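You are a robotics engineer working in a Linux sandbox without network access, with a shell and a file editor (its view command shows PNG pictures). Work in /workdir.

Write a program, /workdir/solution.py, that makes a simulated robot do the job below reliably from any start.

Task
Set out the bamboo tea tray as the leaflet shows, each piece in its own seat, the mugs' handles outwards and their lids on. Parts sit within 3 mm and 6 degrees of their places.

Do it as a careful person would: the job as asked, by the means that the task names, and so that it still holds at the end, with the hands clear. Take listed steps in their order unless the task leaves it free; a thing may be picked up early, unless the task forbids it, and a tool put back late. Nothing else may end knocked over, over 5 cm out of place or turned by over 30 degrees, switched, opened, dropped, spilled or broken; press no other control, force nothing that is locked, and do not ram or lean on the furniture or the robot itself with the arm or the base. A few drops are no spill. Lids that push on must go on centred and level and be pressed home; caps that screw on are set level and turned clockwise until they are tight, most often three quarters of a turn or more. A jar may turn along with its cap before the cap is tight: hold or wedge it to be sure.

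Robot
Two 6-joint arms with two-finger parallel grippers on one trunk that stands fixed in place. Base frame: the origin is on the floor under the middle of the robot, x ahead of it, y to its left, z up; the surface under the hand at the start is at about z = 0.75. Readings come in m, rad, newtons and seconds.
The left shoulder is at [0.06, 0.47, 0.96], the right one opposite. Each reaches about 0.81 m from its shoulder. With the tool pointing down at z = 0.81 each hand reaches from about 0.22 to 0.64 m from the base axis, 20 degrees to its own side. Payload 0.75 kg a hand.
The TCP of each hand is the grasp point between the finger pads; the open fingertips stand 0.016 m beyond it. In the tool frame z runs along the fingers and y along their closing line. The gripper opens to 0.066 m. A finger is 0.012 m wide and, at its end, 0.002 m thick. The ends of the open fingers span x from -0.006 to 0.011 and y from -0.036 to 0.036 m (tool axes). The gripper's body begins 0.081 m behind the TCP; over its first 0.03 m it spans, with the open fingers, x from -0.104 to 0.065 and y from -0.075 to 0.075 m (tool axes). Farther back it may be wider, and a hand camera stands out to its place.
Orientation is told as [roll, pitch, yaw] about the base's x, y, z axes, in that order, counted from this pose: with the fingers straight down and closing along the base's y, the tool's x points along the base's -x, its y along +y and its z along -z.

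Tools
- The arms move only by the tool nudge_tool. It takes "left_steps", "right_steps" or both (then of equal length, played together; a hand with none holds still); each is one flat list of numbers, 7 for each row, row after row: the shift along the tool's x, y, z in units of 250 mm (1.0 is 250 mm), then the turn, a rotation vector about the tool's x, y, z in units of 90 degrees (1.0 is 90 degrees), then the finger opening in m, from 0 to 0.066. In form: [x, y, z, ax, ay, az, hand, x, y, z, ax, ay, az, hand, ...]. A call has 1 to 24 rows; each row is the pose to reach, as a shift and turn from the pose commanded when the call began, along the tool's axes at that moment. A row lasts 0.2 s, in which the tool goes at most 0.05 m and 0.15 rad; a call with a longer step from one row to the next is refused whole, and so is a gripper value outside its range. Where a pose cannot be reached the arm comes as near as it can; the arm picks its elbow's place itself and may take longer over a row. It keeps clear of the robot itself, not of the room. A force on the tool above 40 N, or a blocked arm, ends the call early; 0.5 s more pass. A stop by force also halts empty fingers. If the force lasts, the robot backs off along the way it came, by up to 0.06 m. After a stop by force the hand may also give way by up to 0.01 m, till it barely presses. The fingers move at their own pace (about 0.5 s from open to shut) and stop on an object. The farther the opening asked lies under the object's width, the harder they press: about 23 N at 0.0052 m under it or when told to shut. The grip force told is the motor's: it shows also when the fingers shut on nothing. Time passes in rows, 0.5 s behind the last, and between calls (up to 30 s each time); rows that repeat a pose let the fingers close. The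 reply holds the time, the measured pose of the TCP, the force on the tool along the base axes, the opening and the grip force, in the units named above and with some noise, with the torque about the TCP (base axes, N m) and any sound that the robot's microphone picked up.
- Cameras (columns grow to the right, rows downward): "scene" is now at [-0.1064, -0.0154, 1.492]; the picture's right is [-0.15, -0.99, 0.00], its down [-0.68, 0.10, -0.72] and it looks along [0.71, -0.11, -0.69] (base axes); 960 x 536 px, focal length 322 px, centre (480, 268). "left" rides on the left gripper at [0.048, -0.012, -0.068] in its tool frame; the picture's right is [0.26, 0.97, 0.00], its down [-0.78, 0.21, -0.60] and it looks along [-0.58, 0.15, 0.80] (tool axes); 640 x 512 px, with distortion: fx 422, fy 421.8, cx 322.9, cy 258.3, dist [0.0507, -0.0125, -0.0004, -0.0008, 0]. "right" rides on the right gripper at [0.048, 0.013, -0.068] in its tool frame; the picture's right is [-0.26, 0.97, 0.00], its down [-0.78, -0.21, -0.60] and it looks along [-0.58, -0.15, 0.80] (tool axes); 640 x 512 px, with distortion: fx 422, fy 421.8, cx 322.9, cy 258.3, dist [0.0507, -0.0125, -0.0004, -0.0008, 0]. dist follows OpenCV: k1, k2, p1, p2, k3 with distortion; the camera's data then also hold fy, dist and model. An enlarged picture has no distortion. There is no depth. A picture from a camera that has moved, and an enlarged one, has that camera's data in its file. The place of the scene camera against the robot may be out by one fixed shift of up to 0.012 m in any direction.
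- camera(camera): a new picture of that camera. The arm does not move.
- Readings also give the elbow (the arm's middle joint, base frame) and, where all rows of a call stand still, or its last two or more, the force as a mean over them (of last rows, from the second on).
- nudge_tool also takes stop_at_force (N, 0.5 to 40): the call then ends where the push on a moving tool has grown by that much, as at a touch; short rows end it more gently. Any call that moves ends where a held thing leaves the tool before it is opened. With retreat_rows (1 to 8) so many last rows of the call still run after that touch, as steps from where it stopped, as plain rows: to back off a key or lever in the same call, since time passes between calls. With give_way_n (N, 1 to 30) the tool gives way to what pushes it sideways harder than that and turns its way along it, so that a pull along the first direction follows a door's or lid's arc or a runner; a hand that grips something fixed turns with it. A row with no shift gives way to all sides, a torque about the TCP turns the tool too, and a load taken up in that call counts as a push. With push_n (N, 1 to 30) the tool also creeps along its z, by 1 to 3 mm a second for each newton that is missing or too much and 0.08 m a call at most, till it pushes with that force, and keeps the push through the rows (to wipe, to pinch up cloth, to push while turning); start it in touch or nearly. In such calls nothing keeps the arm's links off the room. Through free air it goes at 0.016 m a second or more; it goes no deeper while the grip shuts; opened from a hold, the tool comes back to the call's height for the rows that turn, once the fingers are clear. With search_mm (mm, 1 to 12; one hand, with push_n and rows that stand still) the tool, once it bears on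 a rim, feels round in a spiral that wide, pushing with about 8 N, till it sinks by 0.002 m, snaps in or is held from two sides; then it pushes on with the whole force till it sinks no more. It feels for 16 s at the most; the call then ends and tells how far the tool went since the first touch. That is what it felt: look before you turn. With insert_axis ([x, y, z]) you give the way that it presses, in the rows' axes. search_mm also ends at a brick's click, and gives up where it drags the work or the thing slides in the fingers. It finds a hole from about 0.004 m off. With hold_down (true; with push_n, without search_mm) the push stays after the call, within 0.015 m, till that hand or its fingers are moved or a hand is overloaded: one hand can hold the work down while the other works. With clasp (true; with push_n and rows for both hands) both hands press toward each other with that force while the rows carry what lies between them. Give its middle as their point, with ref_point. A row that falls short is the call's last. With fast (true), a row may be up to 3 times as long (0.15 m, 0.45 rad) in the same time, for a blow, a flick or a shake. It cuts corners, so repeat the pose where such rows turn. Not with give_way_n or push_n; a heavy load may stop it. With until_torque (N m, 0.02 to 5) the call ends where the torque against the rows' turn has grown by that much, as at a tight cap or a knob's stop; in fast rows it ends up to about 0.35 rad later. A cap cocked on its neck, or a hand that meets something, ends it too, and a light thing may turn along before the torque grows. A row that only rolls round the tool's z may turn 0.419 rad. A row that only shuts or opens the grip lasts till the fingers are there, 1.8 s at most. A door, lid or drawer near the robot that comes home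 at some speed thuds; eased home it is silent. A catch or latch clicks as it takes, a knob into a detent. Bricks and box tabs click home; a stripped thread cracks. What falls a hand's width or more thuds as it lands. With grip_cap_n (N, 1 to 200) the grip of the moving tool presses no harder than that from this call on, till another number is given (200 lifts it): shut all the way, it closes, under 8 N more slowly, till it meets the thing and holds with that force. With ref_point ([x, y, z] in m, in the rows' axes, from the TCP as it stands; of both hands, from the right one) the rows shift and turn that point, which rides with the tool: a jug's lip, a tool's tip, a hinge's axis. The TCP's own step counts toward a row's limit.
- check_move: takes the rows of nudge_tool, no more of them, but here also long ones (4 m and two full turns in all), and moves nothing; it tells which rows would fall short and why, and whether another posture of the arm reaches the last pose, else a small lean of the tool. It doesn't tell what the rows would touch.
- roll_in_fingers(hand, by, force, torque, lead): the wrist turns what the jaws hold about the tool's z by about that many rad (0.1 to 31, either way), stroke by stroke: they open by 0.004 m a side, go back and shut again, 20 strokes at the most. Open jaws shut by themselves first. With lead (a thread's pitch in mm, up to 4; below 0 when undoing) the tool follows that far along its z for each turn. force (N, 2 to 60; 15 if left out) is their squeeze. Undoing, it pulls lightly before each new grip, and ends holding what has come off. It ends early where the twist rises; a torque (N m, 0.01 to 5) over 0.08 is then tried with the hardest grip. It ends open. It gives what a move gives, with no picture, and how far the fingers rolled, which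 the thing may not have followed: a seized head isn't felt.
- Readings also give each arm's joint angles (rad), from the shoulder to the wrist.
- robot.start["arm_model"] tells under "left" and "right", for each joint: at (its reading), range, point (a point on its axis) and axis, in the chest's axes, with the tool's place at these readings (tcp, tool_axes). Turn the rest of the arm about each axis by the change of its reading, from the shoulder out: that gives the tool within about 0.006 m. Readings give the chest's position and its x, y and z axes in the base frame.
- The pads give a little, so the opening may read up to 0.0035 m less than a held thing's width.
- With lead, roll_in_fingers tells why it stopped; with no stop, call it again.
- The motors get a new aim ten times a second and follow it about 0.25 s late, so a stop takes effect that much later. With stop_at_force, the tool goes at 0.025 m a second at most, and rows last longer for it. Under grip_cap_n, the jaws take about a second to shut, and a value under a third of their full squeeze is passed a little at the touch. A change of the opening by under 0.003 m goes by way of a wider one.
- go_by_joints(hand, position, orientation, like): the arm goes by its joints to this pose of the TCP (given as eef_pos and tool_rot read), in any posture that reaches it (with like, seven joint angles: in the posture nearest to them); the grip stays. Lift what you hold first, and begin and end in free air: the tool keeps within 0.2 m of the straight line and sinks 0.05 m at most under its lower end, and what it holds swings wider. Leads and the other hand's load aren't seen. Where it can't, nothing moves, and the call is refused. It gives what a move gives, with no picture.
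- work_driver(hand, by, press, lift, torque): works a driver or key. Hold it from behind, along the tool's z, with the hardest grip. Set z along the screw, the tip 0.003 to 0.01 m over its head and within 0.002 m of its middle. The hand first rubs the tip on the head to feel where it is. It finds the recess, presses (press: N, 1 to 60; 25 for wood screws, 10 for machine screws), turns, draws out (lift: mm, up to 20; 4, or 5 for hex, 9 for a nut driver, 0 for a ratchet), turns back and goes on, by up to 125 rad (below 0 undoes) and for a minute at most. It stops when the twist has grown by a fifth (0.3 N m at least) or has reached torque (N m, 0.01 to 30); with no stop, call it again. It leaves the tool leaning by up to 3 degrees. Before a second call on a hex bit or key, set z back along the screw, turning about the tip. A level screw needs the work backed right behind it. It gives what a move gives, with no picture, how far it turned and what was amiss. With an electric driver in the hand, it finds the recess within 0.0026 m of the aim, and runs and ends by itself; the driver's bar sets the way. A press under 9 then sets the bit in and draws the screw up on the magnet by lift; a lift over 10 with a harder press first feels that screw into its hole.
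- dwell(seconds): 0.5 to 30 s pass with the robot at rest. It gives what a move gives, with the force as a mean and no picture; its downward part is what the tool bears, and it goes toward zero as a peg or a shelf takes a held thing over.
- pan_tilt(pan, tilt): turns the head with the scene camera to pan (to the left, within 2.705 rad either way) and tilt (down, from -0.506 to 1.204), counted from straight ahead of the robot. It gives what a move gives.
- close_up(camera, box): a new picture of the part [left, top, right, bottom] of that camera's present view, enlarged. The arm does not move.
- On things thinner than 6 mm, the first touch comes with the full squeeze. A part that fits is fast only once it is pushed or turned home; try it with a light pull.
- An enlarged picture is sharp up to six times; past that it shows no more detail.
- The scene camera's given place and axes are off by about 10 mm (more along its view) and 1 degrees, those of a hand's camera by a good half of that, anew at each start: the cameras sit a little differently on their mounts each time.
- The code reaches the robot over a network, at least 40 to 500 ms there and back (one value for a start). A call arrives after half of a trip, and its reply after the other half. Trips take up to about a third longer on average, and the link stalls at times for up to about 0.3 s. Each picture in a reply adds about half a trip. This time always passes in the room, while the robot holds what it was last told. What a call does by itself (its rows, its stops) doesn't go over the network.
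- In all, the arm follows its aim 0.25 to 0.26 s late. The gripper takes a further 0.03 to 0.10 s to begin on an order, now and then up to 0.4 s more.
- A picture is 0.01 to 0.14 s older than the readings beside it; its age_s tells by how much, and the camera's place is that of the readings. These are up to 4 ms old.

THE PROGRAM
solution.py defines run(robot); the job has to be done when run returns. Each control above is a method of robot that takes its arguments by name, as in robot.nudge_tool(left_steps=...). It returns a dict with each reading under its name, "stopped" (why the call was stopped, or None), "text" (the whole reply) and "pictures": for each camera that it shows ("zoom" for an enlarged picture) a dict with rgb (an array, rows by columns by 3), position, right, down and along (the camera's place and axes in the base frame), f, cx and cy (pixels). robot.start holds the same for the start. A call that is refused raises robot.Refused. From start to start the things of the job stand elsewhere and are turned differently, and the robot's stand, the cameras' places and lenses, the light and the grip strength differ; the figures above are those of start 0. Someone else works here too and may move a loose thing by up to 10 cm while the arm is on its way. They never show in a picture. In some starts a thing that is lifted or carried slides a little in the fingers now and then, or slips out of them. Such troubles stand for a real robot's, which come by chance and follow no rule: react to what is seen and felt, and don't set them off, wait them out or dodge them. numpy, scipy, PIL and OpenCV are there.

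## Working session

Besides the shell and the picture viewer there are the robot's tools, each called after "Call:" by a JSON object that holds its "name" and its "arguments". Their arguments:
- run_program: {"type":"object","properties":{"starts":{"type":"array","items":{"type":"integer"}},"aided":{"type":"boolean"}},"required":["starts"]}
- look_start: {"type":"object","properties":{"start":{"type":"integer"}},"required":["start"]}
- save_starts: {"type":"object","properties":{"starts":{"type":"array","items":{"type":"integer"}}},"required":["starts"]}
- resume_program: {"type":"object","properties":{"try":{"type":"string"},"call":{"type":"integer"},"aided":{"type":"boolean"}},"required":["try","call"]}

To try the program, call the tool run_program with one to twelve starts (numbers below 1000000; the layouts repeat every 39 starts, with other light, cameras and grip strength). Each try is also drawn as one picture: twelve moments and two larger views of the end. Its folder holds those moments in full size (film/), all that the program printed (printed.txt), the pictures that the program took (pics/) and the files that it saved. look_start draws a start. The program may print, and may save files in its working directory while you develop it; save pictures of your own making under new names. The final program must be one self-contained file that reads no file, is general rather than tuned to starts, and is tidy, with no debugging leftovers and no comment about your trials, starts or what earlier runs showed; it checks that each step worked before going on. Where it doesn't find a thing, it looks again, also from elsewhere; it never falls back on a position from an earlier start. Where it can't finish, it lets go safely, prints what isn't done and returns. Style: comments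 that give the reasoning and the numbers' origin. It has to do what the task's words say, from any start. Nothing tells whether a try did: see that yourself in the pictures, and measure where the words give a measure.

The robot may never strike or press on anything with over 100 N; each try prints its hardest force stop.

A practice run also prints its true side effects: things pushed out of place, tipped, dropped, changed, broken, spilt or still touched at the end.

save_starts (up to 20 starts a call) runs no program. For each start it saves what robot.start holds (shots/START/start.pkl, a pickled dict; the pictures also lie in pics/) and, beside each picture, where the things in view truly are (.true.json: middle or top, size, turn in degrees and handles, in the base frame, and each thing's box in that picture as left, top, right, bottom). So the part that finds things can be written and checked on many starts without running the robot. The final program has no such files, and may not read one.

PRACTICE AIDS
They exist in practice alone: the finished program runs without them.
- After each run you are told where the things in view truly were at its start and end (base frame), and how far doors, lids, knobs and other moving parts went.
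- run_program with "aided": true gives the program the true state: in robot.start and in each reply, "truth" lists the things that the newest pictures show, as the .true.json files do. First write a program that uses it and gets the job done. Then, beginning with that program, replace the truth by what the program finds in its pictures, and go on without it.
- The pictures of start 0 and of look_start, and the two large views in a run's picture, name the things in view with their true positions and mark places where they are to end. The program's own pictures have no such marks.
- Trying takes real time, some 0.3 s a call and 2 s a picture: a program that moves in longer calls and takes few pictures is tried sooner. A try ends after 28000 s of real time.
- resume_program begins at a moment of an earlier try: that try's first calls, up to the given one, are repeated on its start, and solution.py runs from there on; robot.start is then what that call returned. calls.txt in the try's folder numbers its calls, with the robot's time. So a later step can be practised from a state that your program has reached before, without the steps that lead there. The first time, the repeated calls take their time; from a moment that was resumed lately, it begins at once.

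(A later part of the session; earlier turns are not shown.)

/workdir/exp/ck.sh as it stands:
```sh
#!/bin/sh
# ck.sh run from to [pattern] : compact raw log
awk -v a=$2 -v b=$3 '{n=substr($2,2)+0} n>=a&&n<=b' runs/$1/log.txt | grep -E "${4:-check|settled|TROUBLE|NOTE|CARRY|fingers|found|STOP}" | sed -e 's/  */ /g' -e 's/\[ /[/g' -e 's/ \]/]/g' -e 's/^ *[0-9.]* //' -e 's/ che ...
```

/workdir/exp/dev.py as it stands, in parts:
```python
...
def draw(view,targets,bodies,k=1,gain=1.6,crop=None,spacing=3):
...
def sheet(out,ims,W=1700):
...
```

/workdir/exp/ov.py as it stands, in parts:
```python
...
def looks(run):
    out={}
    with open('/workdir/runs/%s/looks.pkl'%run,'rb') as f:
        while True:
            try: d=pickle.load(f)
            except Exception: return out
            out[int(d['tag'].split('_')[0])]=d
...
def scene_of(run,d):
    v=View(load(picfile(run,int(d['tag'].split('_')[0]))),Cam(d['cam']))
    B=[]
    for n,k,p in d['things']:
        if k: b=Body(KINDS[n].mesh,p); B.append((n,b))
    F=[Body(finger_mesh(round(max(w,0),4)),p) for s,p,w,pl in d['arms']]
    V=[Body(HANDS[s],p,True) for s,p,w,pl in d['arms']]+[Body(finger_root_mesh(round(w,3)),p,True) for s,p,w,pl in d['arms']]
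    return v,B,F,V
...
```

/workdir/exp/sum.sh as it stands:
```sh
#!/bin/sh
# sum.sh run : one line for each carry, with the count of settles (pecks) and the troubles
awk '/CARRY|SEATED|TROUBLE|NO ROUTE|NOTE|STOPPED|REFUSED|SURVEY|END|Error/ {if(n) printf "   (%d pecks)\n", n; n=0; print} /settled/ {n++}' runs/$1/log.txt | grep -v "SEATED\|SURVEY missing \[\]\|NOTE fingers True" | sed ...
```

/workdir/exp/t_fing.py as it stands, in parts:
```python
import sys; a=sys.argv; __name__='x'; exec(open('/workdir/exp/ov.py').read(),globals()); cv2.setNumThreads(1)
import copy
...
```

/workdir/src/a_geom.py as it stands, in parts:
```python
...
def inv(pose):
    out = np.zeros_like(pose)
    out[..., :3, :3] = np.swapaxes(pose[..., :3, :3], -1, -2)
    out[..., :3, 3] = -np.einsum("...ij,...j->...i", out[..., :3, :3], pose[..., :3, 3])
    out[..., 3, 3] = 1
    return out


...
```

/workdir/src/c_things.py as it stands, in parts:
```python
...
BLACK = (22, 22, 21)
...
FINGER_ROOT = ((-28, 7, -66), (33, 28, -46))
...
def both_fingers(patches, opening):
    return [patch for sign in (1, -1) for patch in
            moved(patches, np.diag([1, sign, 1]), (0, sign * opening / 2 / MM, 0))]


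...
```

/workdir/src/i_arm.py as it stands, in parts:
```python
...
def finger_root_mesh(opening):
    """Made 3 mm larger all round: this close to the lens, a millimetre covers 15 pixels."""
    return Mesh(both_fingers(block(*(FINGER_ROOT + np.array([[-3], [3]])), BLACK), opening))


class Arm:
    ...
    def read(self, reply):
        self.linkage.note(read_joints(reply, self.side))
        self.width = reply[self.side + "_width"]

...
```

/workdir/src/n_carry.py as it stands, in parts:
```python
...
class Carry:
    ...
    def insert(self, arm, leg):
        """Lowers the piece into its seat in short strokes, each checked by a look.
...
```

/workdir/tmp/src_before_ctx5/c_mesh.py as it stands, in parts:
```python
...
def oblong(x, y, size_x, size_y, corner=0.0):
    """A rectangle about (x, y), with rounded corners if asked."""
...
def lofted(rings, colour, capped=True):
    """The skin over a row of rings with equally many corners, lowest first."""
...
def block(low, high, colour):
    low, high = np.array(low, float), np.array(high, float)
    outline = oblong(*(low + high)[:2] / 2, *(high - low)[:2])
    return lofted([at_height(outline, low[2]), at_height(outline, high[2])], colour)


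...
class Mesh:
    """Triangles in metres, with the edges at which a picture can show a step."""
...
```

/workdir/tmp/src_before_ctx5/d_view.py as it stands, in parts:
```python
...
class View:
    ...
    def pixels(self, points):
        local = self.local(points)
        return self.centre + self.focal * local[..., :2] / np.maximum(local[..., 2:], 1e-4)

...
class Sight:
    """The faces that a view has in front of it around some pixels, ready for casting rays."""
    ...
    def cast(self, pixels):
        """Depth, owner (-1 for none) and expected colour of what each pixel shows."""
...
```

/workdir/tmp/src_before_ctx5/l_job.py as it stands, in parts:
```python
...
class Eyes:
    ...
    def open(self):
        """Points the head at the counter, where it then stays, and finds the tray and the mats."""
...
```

View /workdir/tmp/a.png

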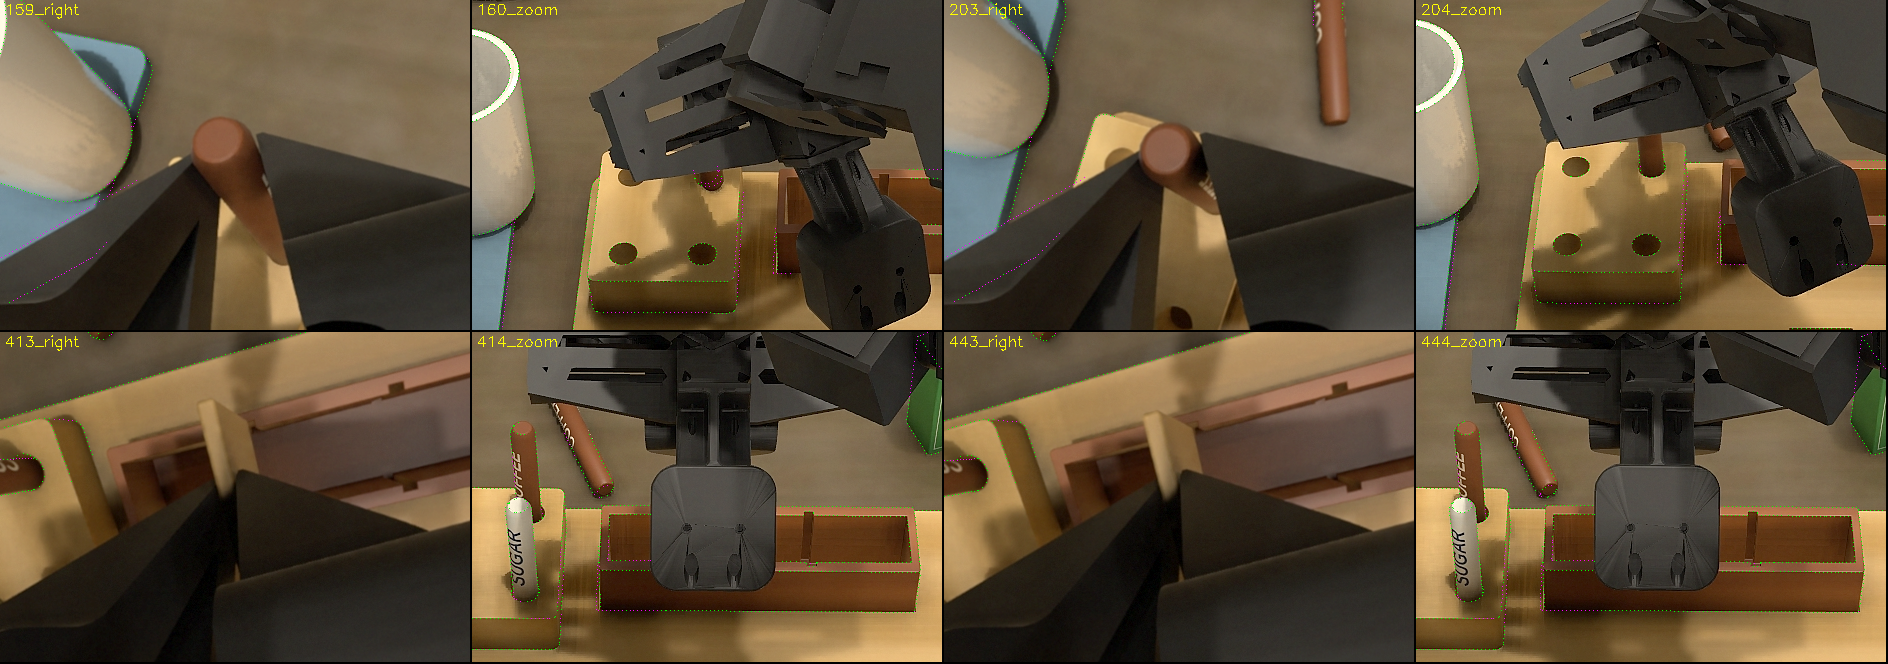

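```bash
cd /workdir && grep "NOTE fingers" runs/013_start*/log.txt; cat > exp/t_veil.py <<'EOF'
import sys; A=sys.argv[1:]; __name__='x'
exec(open('/workdir/exp/ov.py').read(),globals()); ims=[]; np.set_printoptions(precision=1,suppress=True)
for a in A:
    run,t=a.split(':'); d=looks(run)[int(t)]; v,B,F,V=scene_of(run,d)
    arm=[x for x in d['arms'] if x[0] in d['tag']][0]; print(a,'cam in tool',(inv(arm[1])@d['cam'])[:3,3]*1e3,'w',arm[2]*1e3)
    g=np.moveaxis(np.indices(v.size//4),0,-1).swapaxes(0,1)*4+1.5; p=g.reshape(-1,2)
    own=Sight(v,F+V,p).cast(p)[1].reshape(g.shape[:2]); im=draw(v,[],[],1)
    for k,c in enumerate([(0,255,0),(0,255,0),(0,0,255),(0,0,255),(255,0,0),(255,0,0)]):
        m=cv2.resize(np.uint8(own==k),tuple(map(int,v.size)),interpolation=0); cv2.drawContours(im,cv2.findContours(m,cv2.RETR_LIST,cv2.CHAIN_APPROX_NONE)[0],-1,c,2)
    ims.append(cv2.resize(im,None,fx=0.74,fy=0.74,interpolation=cv2.INTER_AREA))
sheet('/workdir/tmp/a.png',ims,1930)
EOF
python3 exp/t_veil.py 013_start2:413 013_start2:159 013_start3:139 013_start10:261
```

```text
runs/013_start10/log.txt:  50.1 c20 NOTE fingers True
runs/013_start10/log.txt:  81.2 c32 NOTE fingers True
runs/013_start2/log.txt:  43.5 c19 NOTE fingers True
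runs/013_start2/log.txt:  71.8 c31 NOTE fingers True
runs/013_start3/log.txt:  48.5 c19 NOTE fingers True
runs/013_start3/log.txt:  79.1 c32 NOTE fingers True
runs/013_start6/log.txt:  55.8 c20 NOTE fingers True
runs/013_start6/log.txt:  94.0 c36 NOTE fingers True
013_start2:413 cam in tool [ 41.2  14.5 -66. ] w 2.6
013_start2:159 cam in tool [ 41.2  14.7 -66. ] w 10.8
013_start3:139 cam in tool [ 46.5  15.8 -66.1] w 10.6
013_start10:261 cam in tool [ 52.1 -18.3 -73.3] w 10.9
```

View /workdir/tmp/a.png

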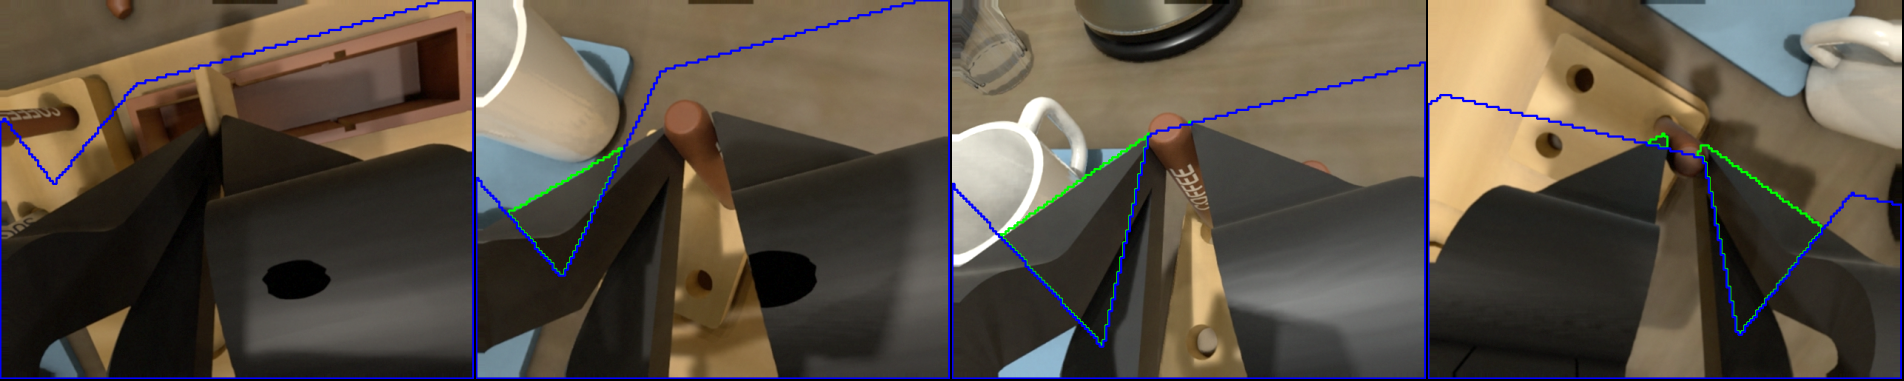

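```bash
cd /workdir && sed -n 1,200p src/c_mesh.py | grep -n "^def \|^class \|\"\"\"" | head -40; python3 - <<'EOF'
def sub(path, old, new, count=1):
    s = open(path).read()
    assert old in s, (path, old[:60])
    open(path, 'w').write(s.replace(old, new, count))
sub('/workdir/src/i_arm.py','''    """Made 3 mm larger all round: this close to the lens, a millimetre covers 15 pixels."""
    return Mesh(both_fingers(block(*(FINGER_ROOT + np.array([[-3], [3]])), BLACK), opening))
''','''    """The roots are rounded along x, which shows this close to the lens."""
    (low_x, inner, low_z), (high_x, outer, high_z) = FINGER_ROOT
    outline = oblong((low_x + high_x) / 2, (low_z + high_z) / 2, high_x - low_x, high_z - low_z, 9.9)
    return Mesh(both_fingers(lofted([np.insert(outline, 1, y, axis=1) for y in (outer, inner)], BLACK),
                             opening))
''')
EOF
python3 exp/t_veil.py 013_start2:413 013_start2:159 013_start3:139 013_start10:261 013_start6:15 013_start3:800 013_start10:23 013_start2:12 2>&1 | tail -9; grep "see" runs/013_start6/log.txt | head -16 | cut -c1-50 | tail -8
```

```text
6:def circle(x, y, radius, count=36):
11:def oblong(x, y, size_x, size_y, corner=0.0):
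12:    """A rectangle about (x, y), with rounded corners if asked."""
21:def at_height(outline, z):
25:def lofted(rings, colour, capped=True):
26:    """The skin over a row of rings with equally many corners, lowest first."""
39:def block(low, high, colour):
45:def turned(profile, colour, count=36):
46:    """A solid of revolution; the (radius, z) profile runs from the foot over the top."""
50:def encloses(outline, points):
56:def subdivided(outline, step):
62:def flat_face(outline, holes, z, colour):
63:    """A level face with holes.  Rims are cut finely enough to be Delaunay edges."""
73:def slab(outline, low, high, colour, pockets=(), step=20.0):
74:    """A plate with pockets, each an (outline, height of the floor)."""
89:def tube(path, radius, colour, count=14):
90:    """A round bar along a path in the x-z plane."""
99:def moved(patches, rot=np.eye(3), shift=(0, 0, 0)):
104:class Mesh:
105:    """Triangles in metres, with the edges at which a picture can show a step."""
147:        """Points spread over the surface about that far apart."""
157:class Body:
158:    """A mesh at a pose.  A veil is known only roughly: it hides things but has no edges."""
013_start3:139 cam in tool [ 46.5  15.8 -66.1] w 10.6
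013_start10:261 cam in tool [ 52.1 -18.3 -73.3] w 10.9
013_start6:15 cam in tool [ 50.6 -10.2 -72.7] w 66.10000000000001
013_start3:800 cam in tool [ 46.4  15.8 -66.4] w 36.8
Traceback (most recent call last):
  File "/workdir/exp/t_veil.py", line 4, in <module>
    run,t=a.split(':'); d=looks(run)[int(t)]; v,B,F,V=scene_of(run,d)
                          ~~~~~~~~~~^^^^^^^^
KeyError: 23
  45.0 c15   see 15_left tra:0.87 rigmat:0.58 lefm
  49.2 c17   see 17_left lefmat:0.82 tra:0.82 mug:
  55.8 c20   see 20_left lefmat:0.89 mug:0.90 spo:
  68.9 c25   see 25_right tra:0.91 rigmat:0.53 org
  78.2 c29   see 29_right tra:0.93 lefmat:0.92 lid
  84.8 c32   see 32_right tra:0.95 lefmat:0.86 rig
  89.2 c34   see 34_right rigmat:0.77 org:0.95 red
  94.0 c36   see 36_right rigmat:0.91 tra:0.92 org
```

View /workdir/tmp/a.png

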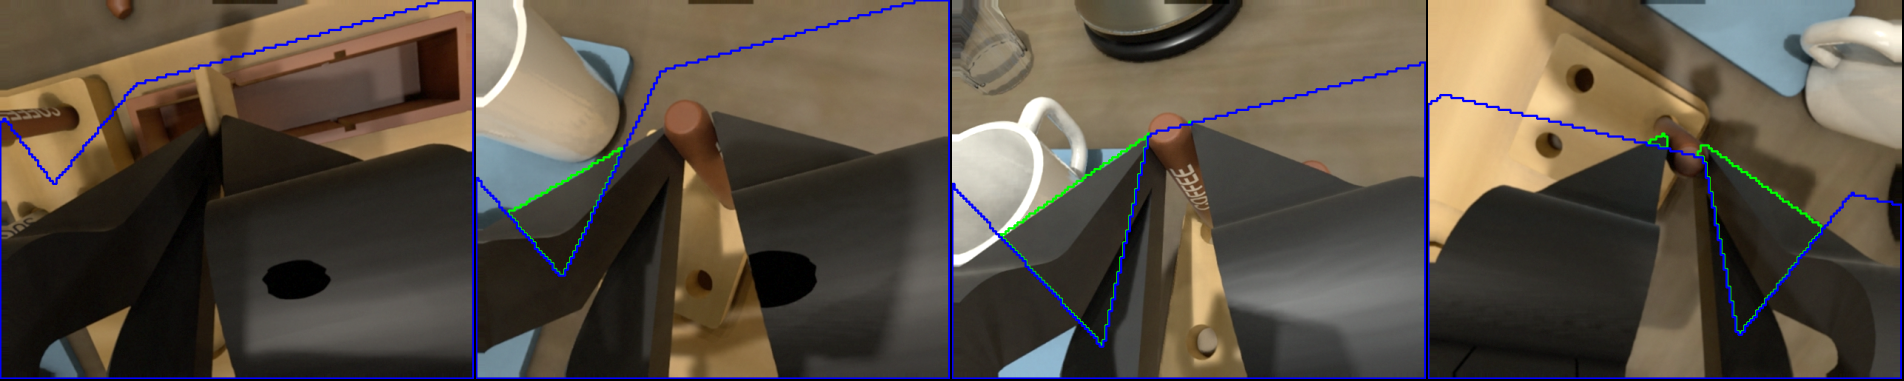

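```bash
cd /workdir && python3 exp/t_veil.py 013_start2:413 013_start2:159 013_start3:139 013_start10:261 013_start6:15 013_start3:800 013_start6:29 013_start2:19 2>&1 | tail -4
```

```text
013_start6:15 cam in tool [ 50.6 -10.2 -72.7] w 66.10000000000001
013_start3:800 cam in tool [ 46.4  15.8 -66.4] w 36.8
013_start6:29 cam in tool [ 41.   12.4 -62.1] w 66.0
013_start2:19 cam in tool [ 54.5 -11.7 -77. ] w 66.19999999999999
```

View /workdir/tmp/a.png

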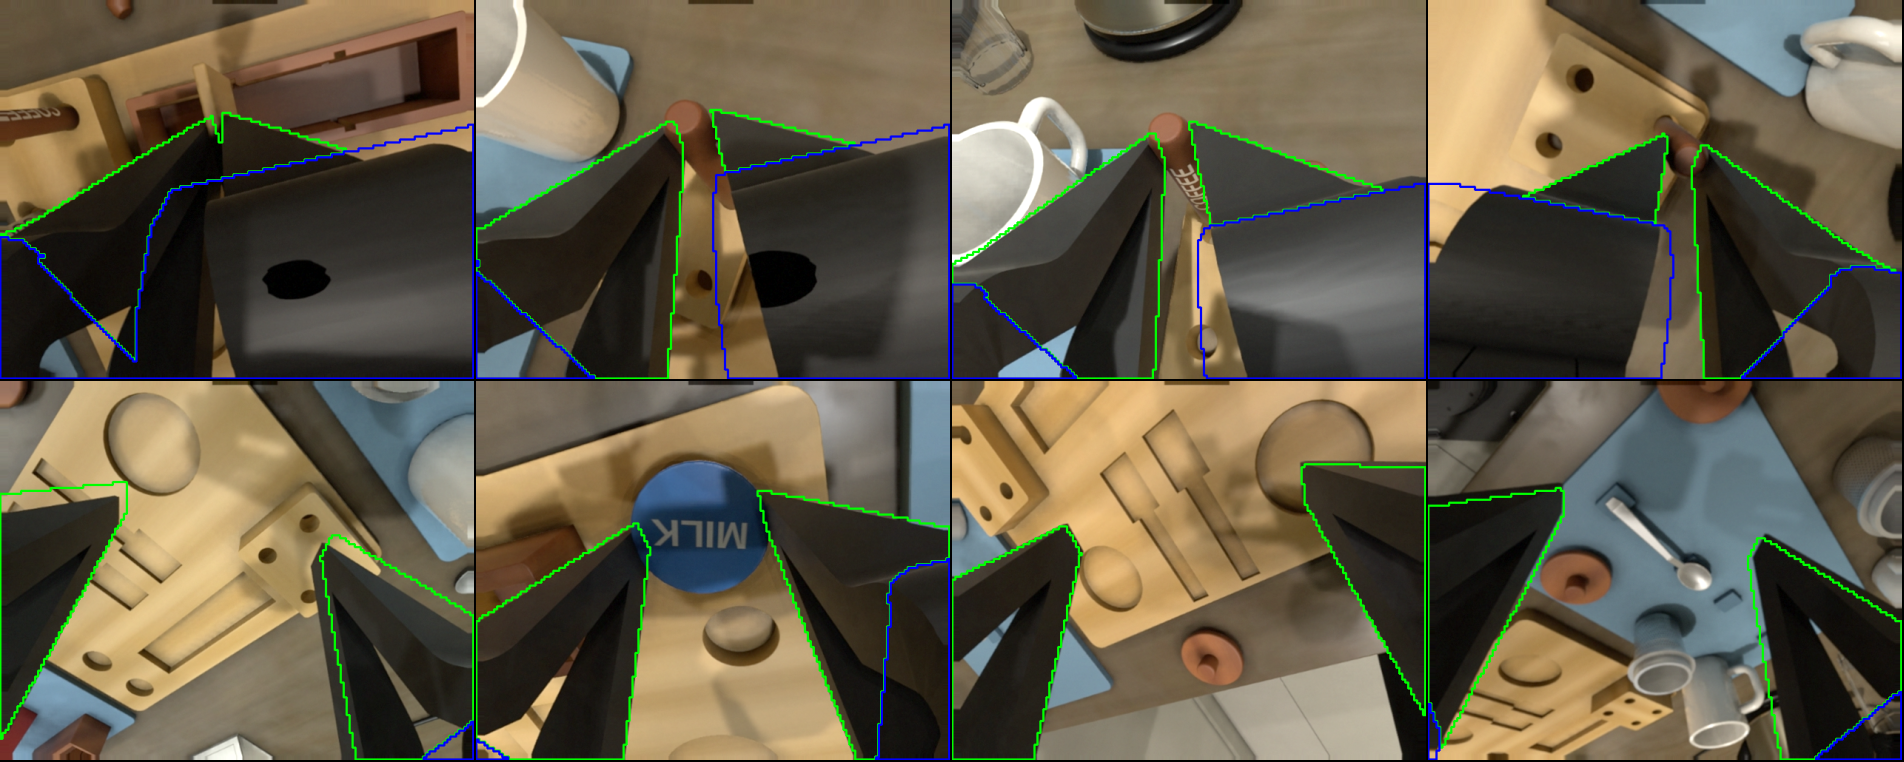

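```bash
cd /workdir; W=125 exp/ck.sh 013_start3 133 163 "move" | sed 's/move r pace//' ; W=125 exp/ck.sh 013_start2 48 84 "move|check" | sed -e 's/move r pace//' -e 's/h\[[^]]*\]//' -e 's/e\[.*//'
```

```text
c133  3.8 miss [0.5 1. 1.4] dq [-0. 2.4 -7.8 2.7 -0.3 -3.6] F [-4.5 -7.1 0.1] w 10.6
c136  10.0 miss [0.6 0. 0.8] dq [0.2 2. -4.2 -3.7 2.6 -0.1] F [-2.9 -6.2 -0.1] w 10.6
c137  10.0 miss [-0. 0.1 -1.] dq [0.3 2. 0.9 -6.9 -1.1 8.7] F [-6.7 -9.6 0.6] w 10.6
c138  2.5 miss [-0.6 0.1 -2.7] dq [-0.3 1.6 3. 2. -4. 8.4] F [-1.1 -1.7 0.4] w 10.6
c140  3.8 miss [-0.2 -0.1 1.5] dq [-0.2 -5.1 5.9 -2.6 -2. -3.] F [7.3 10. -2.4] w 10.6
c142  10.0 miss [1.1 0.2 0.9] dq [-0.9 3.4 -9.8 7.2 1.9 -11.6] F [-0.2 0.7 -1.1] w 10.6
c143  10.0 miss [0.8 0.4 2.4] dq [-0.4 0.3 -8. 7.5 2. -10.1] F [-1.5 -2.2 -0.6] w 10.6
c144  10.0 miss [0.4 -1. -0.3] dq [-0.7 0. 0.7 0.1 2.5 -1.2] F [4.3 7.4 -1.3] w 10.6
c145  2.5 miss [-0.1 -0.9 -3.4] dq [0.4 5.2 2.3 -11.4 2.3 15.9] F [-6.4 -10.3 1.5] w 10.6
c147  3.8 miss [-0.8 0.5 2.4] dq [1.3 -5.9 4.5 -0.1 0. -0.7] F [6.4 8.5 -2.2] w 10.6
c149  2.5 miss [-0.3 -0.4 -3.4] dq [0.2 4.7 0.9 -3.1 0.3 9.5] F [-2.5 -2.8 0.3] w 10.6
c151  3.8 miss [-0.6 -0.6 3.6] dq [1. -9.3 6.2 4. 4.2 -2.2] F [5.3 7.8 -2.9] w 10.6
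c154  10.0 miss [0.1 -0.1 2.5] dq [-0. -4.7 1.9 1. 1. -4.6] F [2.5 5.9 -1.4] w 10.6
c155  10.0 miss [-0. -0.1 1.1] dq [-0.3 -3. 1.8 2.7 -0.5 -2.6] F [-1.6 -2.8 -0.1] w 10.6
c156  2.5 miss [-0.4 -1.1 -3.4] dq [-0.2 2.8 -0.6 13.2 2.3 -4.6] F [5.3 8.5 -1.2] w 10.6
c158  3.8 miss [0.4 0.5 0.4] dq [1.4 6.4 -13.7 8.1 7.6 -8.6] F [-0.8 -3.2 -1.1] w 10.6
c160  10.0 miss [0.3 0.1 0.8] dq [1.6 3.5 -4.6 -10.4 6.5 11.7] F [-6. -8.6 0.8] w 10.6
c161  10.0 miss [-0.3 0.1 1.8] dq [1.8 -1.4 0.2 -6.7 5.3 13.6] F [-6.5 -7.6 -0.2] w 10.6
c162  10.0 miss [-1.2 -0.4 -1.7] dq [1.7 -0.4 5.1 -1.5 3.1 2.8] F [-2.2 -4.9 0.6] w 10.6
c163  2.5 miss [0.2 -1.3 -3.3] dq [-1.7 2. 2.9 4.9 -2. 3.3] F [-0.3 -1. 1.2] w 10.6
c49 T 0.80  s[-0.1 -0.2 0.2 0.3 0.8 13.7] 
c50  10.0 miss [-1. 0.1 0.5] dq [1.8 0.8 -4.6 -3.7 8.5 4.1] F [11.3 8.1 -1.] w 41.2
c51  10.0 miss [-0.3 0.6 2.3] dq [0.4 -8.2 9.9 3.8 -7.5 0.3] F [-2.8 -2.9 -1.9] w 41.2
c52  10.0 miss [-0.1 -0.1 1.3] dq [0.3 -6.1 7.8 -0.1 -5.1 2.5] F [11.6 8.4 -1.6] w 41.2
c53  2.5 miss [-0.3 0.7 -1.6] dq [1.3 -1.1 8.6 1.9 -11.8 0.5] F [-5.2 -4.2 -2.2] w 41.2
c54 T 0.65  s[1.4 0. 0.1 0.6 0.6 8.3] 
c55  2.5 miss [-0.5 -0.4 -5.1] dq [1.5 9.5 -2.7 -4.5 -1.9 4.5] F [-11.8 -8.7 -1.] w 41.2
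c56 T 0.67  s[4. -0.4 -0.1 1. 2.7 5.8] 
c57  3.8 miss [0.4 -0.6 -0.1] dq [-0.4 3.8 -7.9 -2.7 7.3 1.3] F [-3.4 -2.5 -2.2] w 41.2
c58 T 0.68  s[0.5 -0.1 -0. -0.3 1.4 10.1] 
c59  10.0 miss [-1.4 -0.6 -5.7] dq [0.5 8.8 1. 0.8 -1.4 0.7] F [-1.8 -0.8 -1.5] w 41.2
c60  10.0 miss [-0. -1.4 -0.9] dq [-0.9 2.3 -2.7 -3. 5.6 -0.9] F [-1.3 -1.3 -1.] w 41.2
c61  10.0 miss [-0.5 -1.5 -0.9] dq [-0.9 -1. 4.2 -1.7 1.8 0.7] F [-5.2 -4.3 -0.5] w 41.2
c62  2.5 miss [-0.9 -1.4 -3.2] dq [0.5 3.7 2.1 -4.6 1.3 3.1] F [-1.3 -1.4 -0.4] w 41.2
c63 T 0.67  s[4.1 -0.2 -0.1 1. 4. 5.7] 
c64  3.8 miss [0.6 -0.9 -0.9] dq [-1.2 0.6 1.5 -2. -1.6 1.2] F [-8.2 -6.6 -0.8] w 41.2
c65 T 0.65  s[0.3 -0.2 0.1 -0.1 2.1 10.6] 
c66  10.0 miss [0.4 1.4 3.1] dq [1.8 5.5 -21.3 -1.9 14.5 5.1] F [13.5 9.8 0.8] w 41.2
c67  10.0 miss [0.2 0.6 2.8] dq [0.6 -5.6 2. -0.2 -0.8 -0.] F [5.4 4.6 -1.5] w 41.2
c68  10.0 miss [0.3 0.9 -0.7] dq [0.6 5.8 -8.9 0.5 2. 1.9] F [3.1 1.5 -1.3] w 41.2
c69  2.5 miss [-0.3 -1.3 -4.5] dq [-1.6 5.3 4. 0.9 -3.8 1.] F [7.9 7.3 -0.1] w 41.2
c70 T 0.69  s[4. -0.1 0.2 0.5 4.3 5.9] 
c71  3.8 miss [0.8 -0.5 2.5] dq [-1.7 -8.8 9.4 0.7 -3.8 -2.7] F [13.4 10.8 0.2] w 41.5
c73 T 0.80  s[3.2 0.3 0. -0.8 2.1 6.2] 
c74  10.0 miss [-1.4 -1.4 -8.1] dq [-0.6 67.5 -109.8 0.7 58.6 0.9] F [2.9 2.7 -0.2] w 41.1
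c75  10.0 miss [-3.3 -2. -18.2] dq [0.3 69.2 -79.9 2.5 37.9 1.2] F [-0.4 -0.6 3.] w 41.1
c76  10.0 miss [-2.9 -2. -16.] dq [0.4 69.1 -87. 0.6 43. 5.4] F [-9.6 -9.3 2.1] w 41.1
c77  2.5 miss [-1.7 -1. -9.4] dq [0.5 75.6 -121.6 0.4 63.2 0.9] F [3. 1.2 0.9] w 41.7
c78 T 0.65  s[0.1 0.2 0.6 -0.5 -1.1 9.5] 
c79  3.8 miss [-3. -1.3 -12.2] dq [2.1 12.2 14.8 -1.3 -8.8 4.6] F [1. 0.9 1.6] w 41.7
c80 T 0.68  s[0.7 -0.4 0.2 2.5 2.2 23.9] 
c81  10.0 miss [-0.4 -0.2 -0.9] dq [0.2 -9.3 21.6 -0.1 -12.3 2.6] F [-4. -4.1 -1.] w 41.2
c82  10.0 miss [-1.3 -0.7 -5.7] dq [1.1 -4.2 27. -1.6 -16.8 -1.2] F [-9.5 -7.7 0.3] w 41.2
c83  10.0 miss [-1.9 -2.6 -9.2] dq [-1.9 -2.1 34. 2.4 -16.9 -1.1] F [-7.2 -7.2 0.7] w 41.2
c84  2.5 miss [-1.7 -2.2 -8.7] dq [0.1 5.2 17.6 -2.6 -9.2 1.9] F [-11.4 -11.4 -0.1] w 41.0
```

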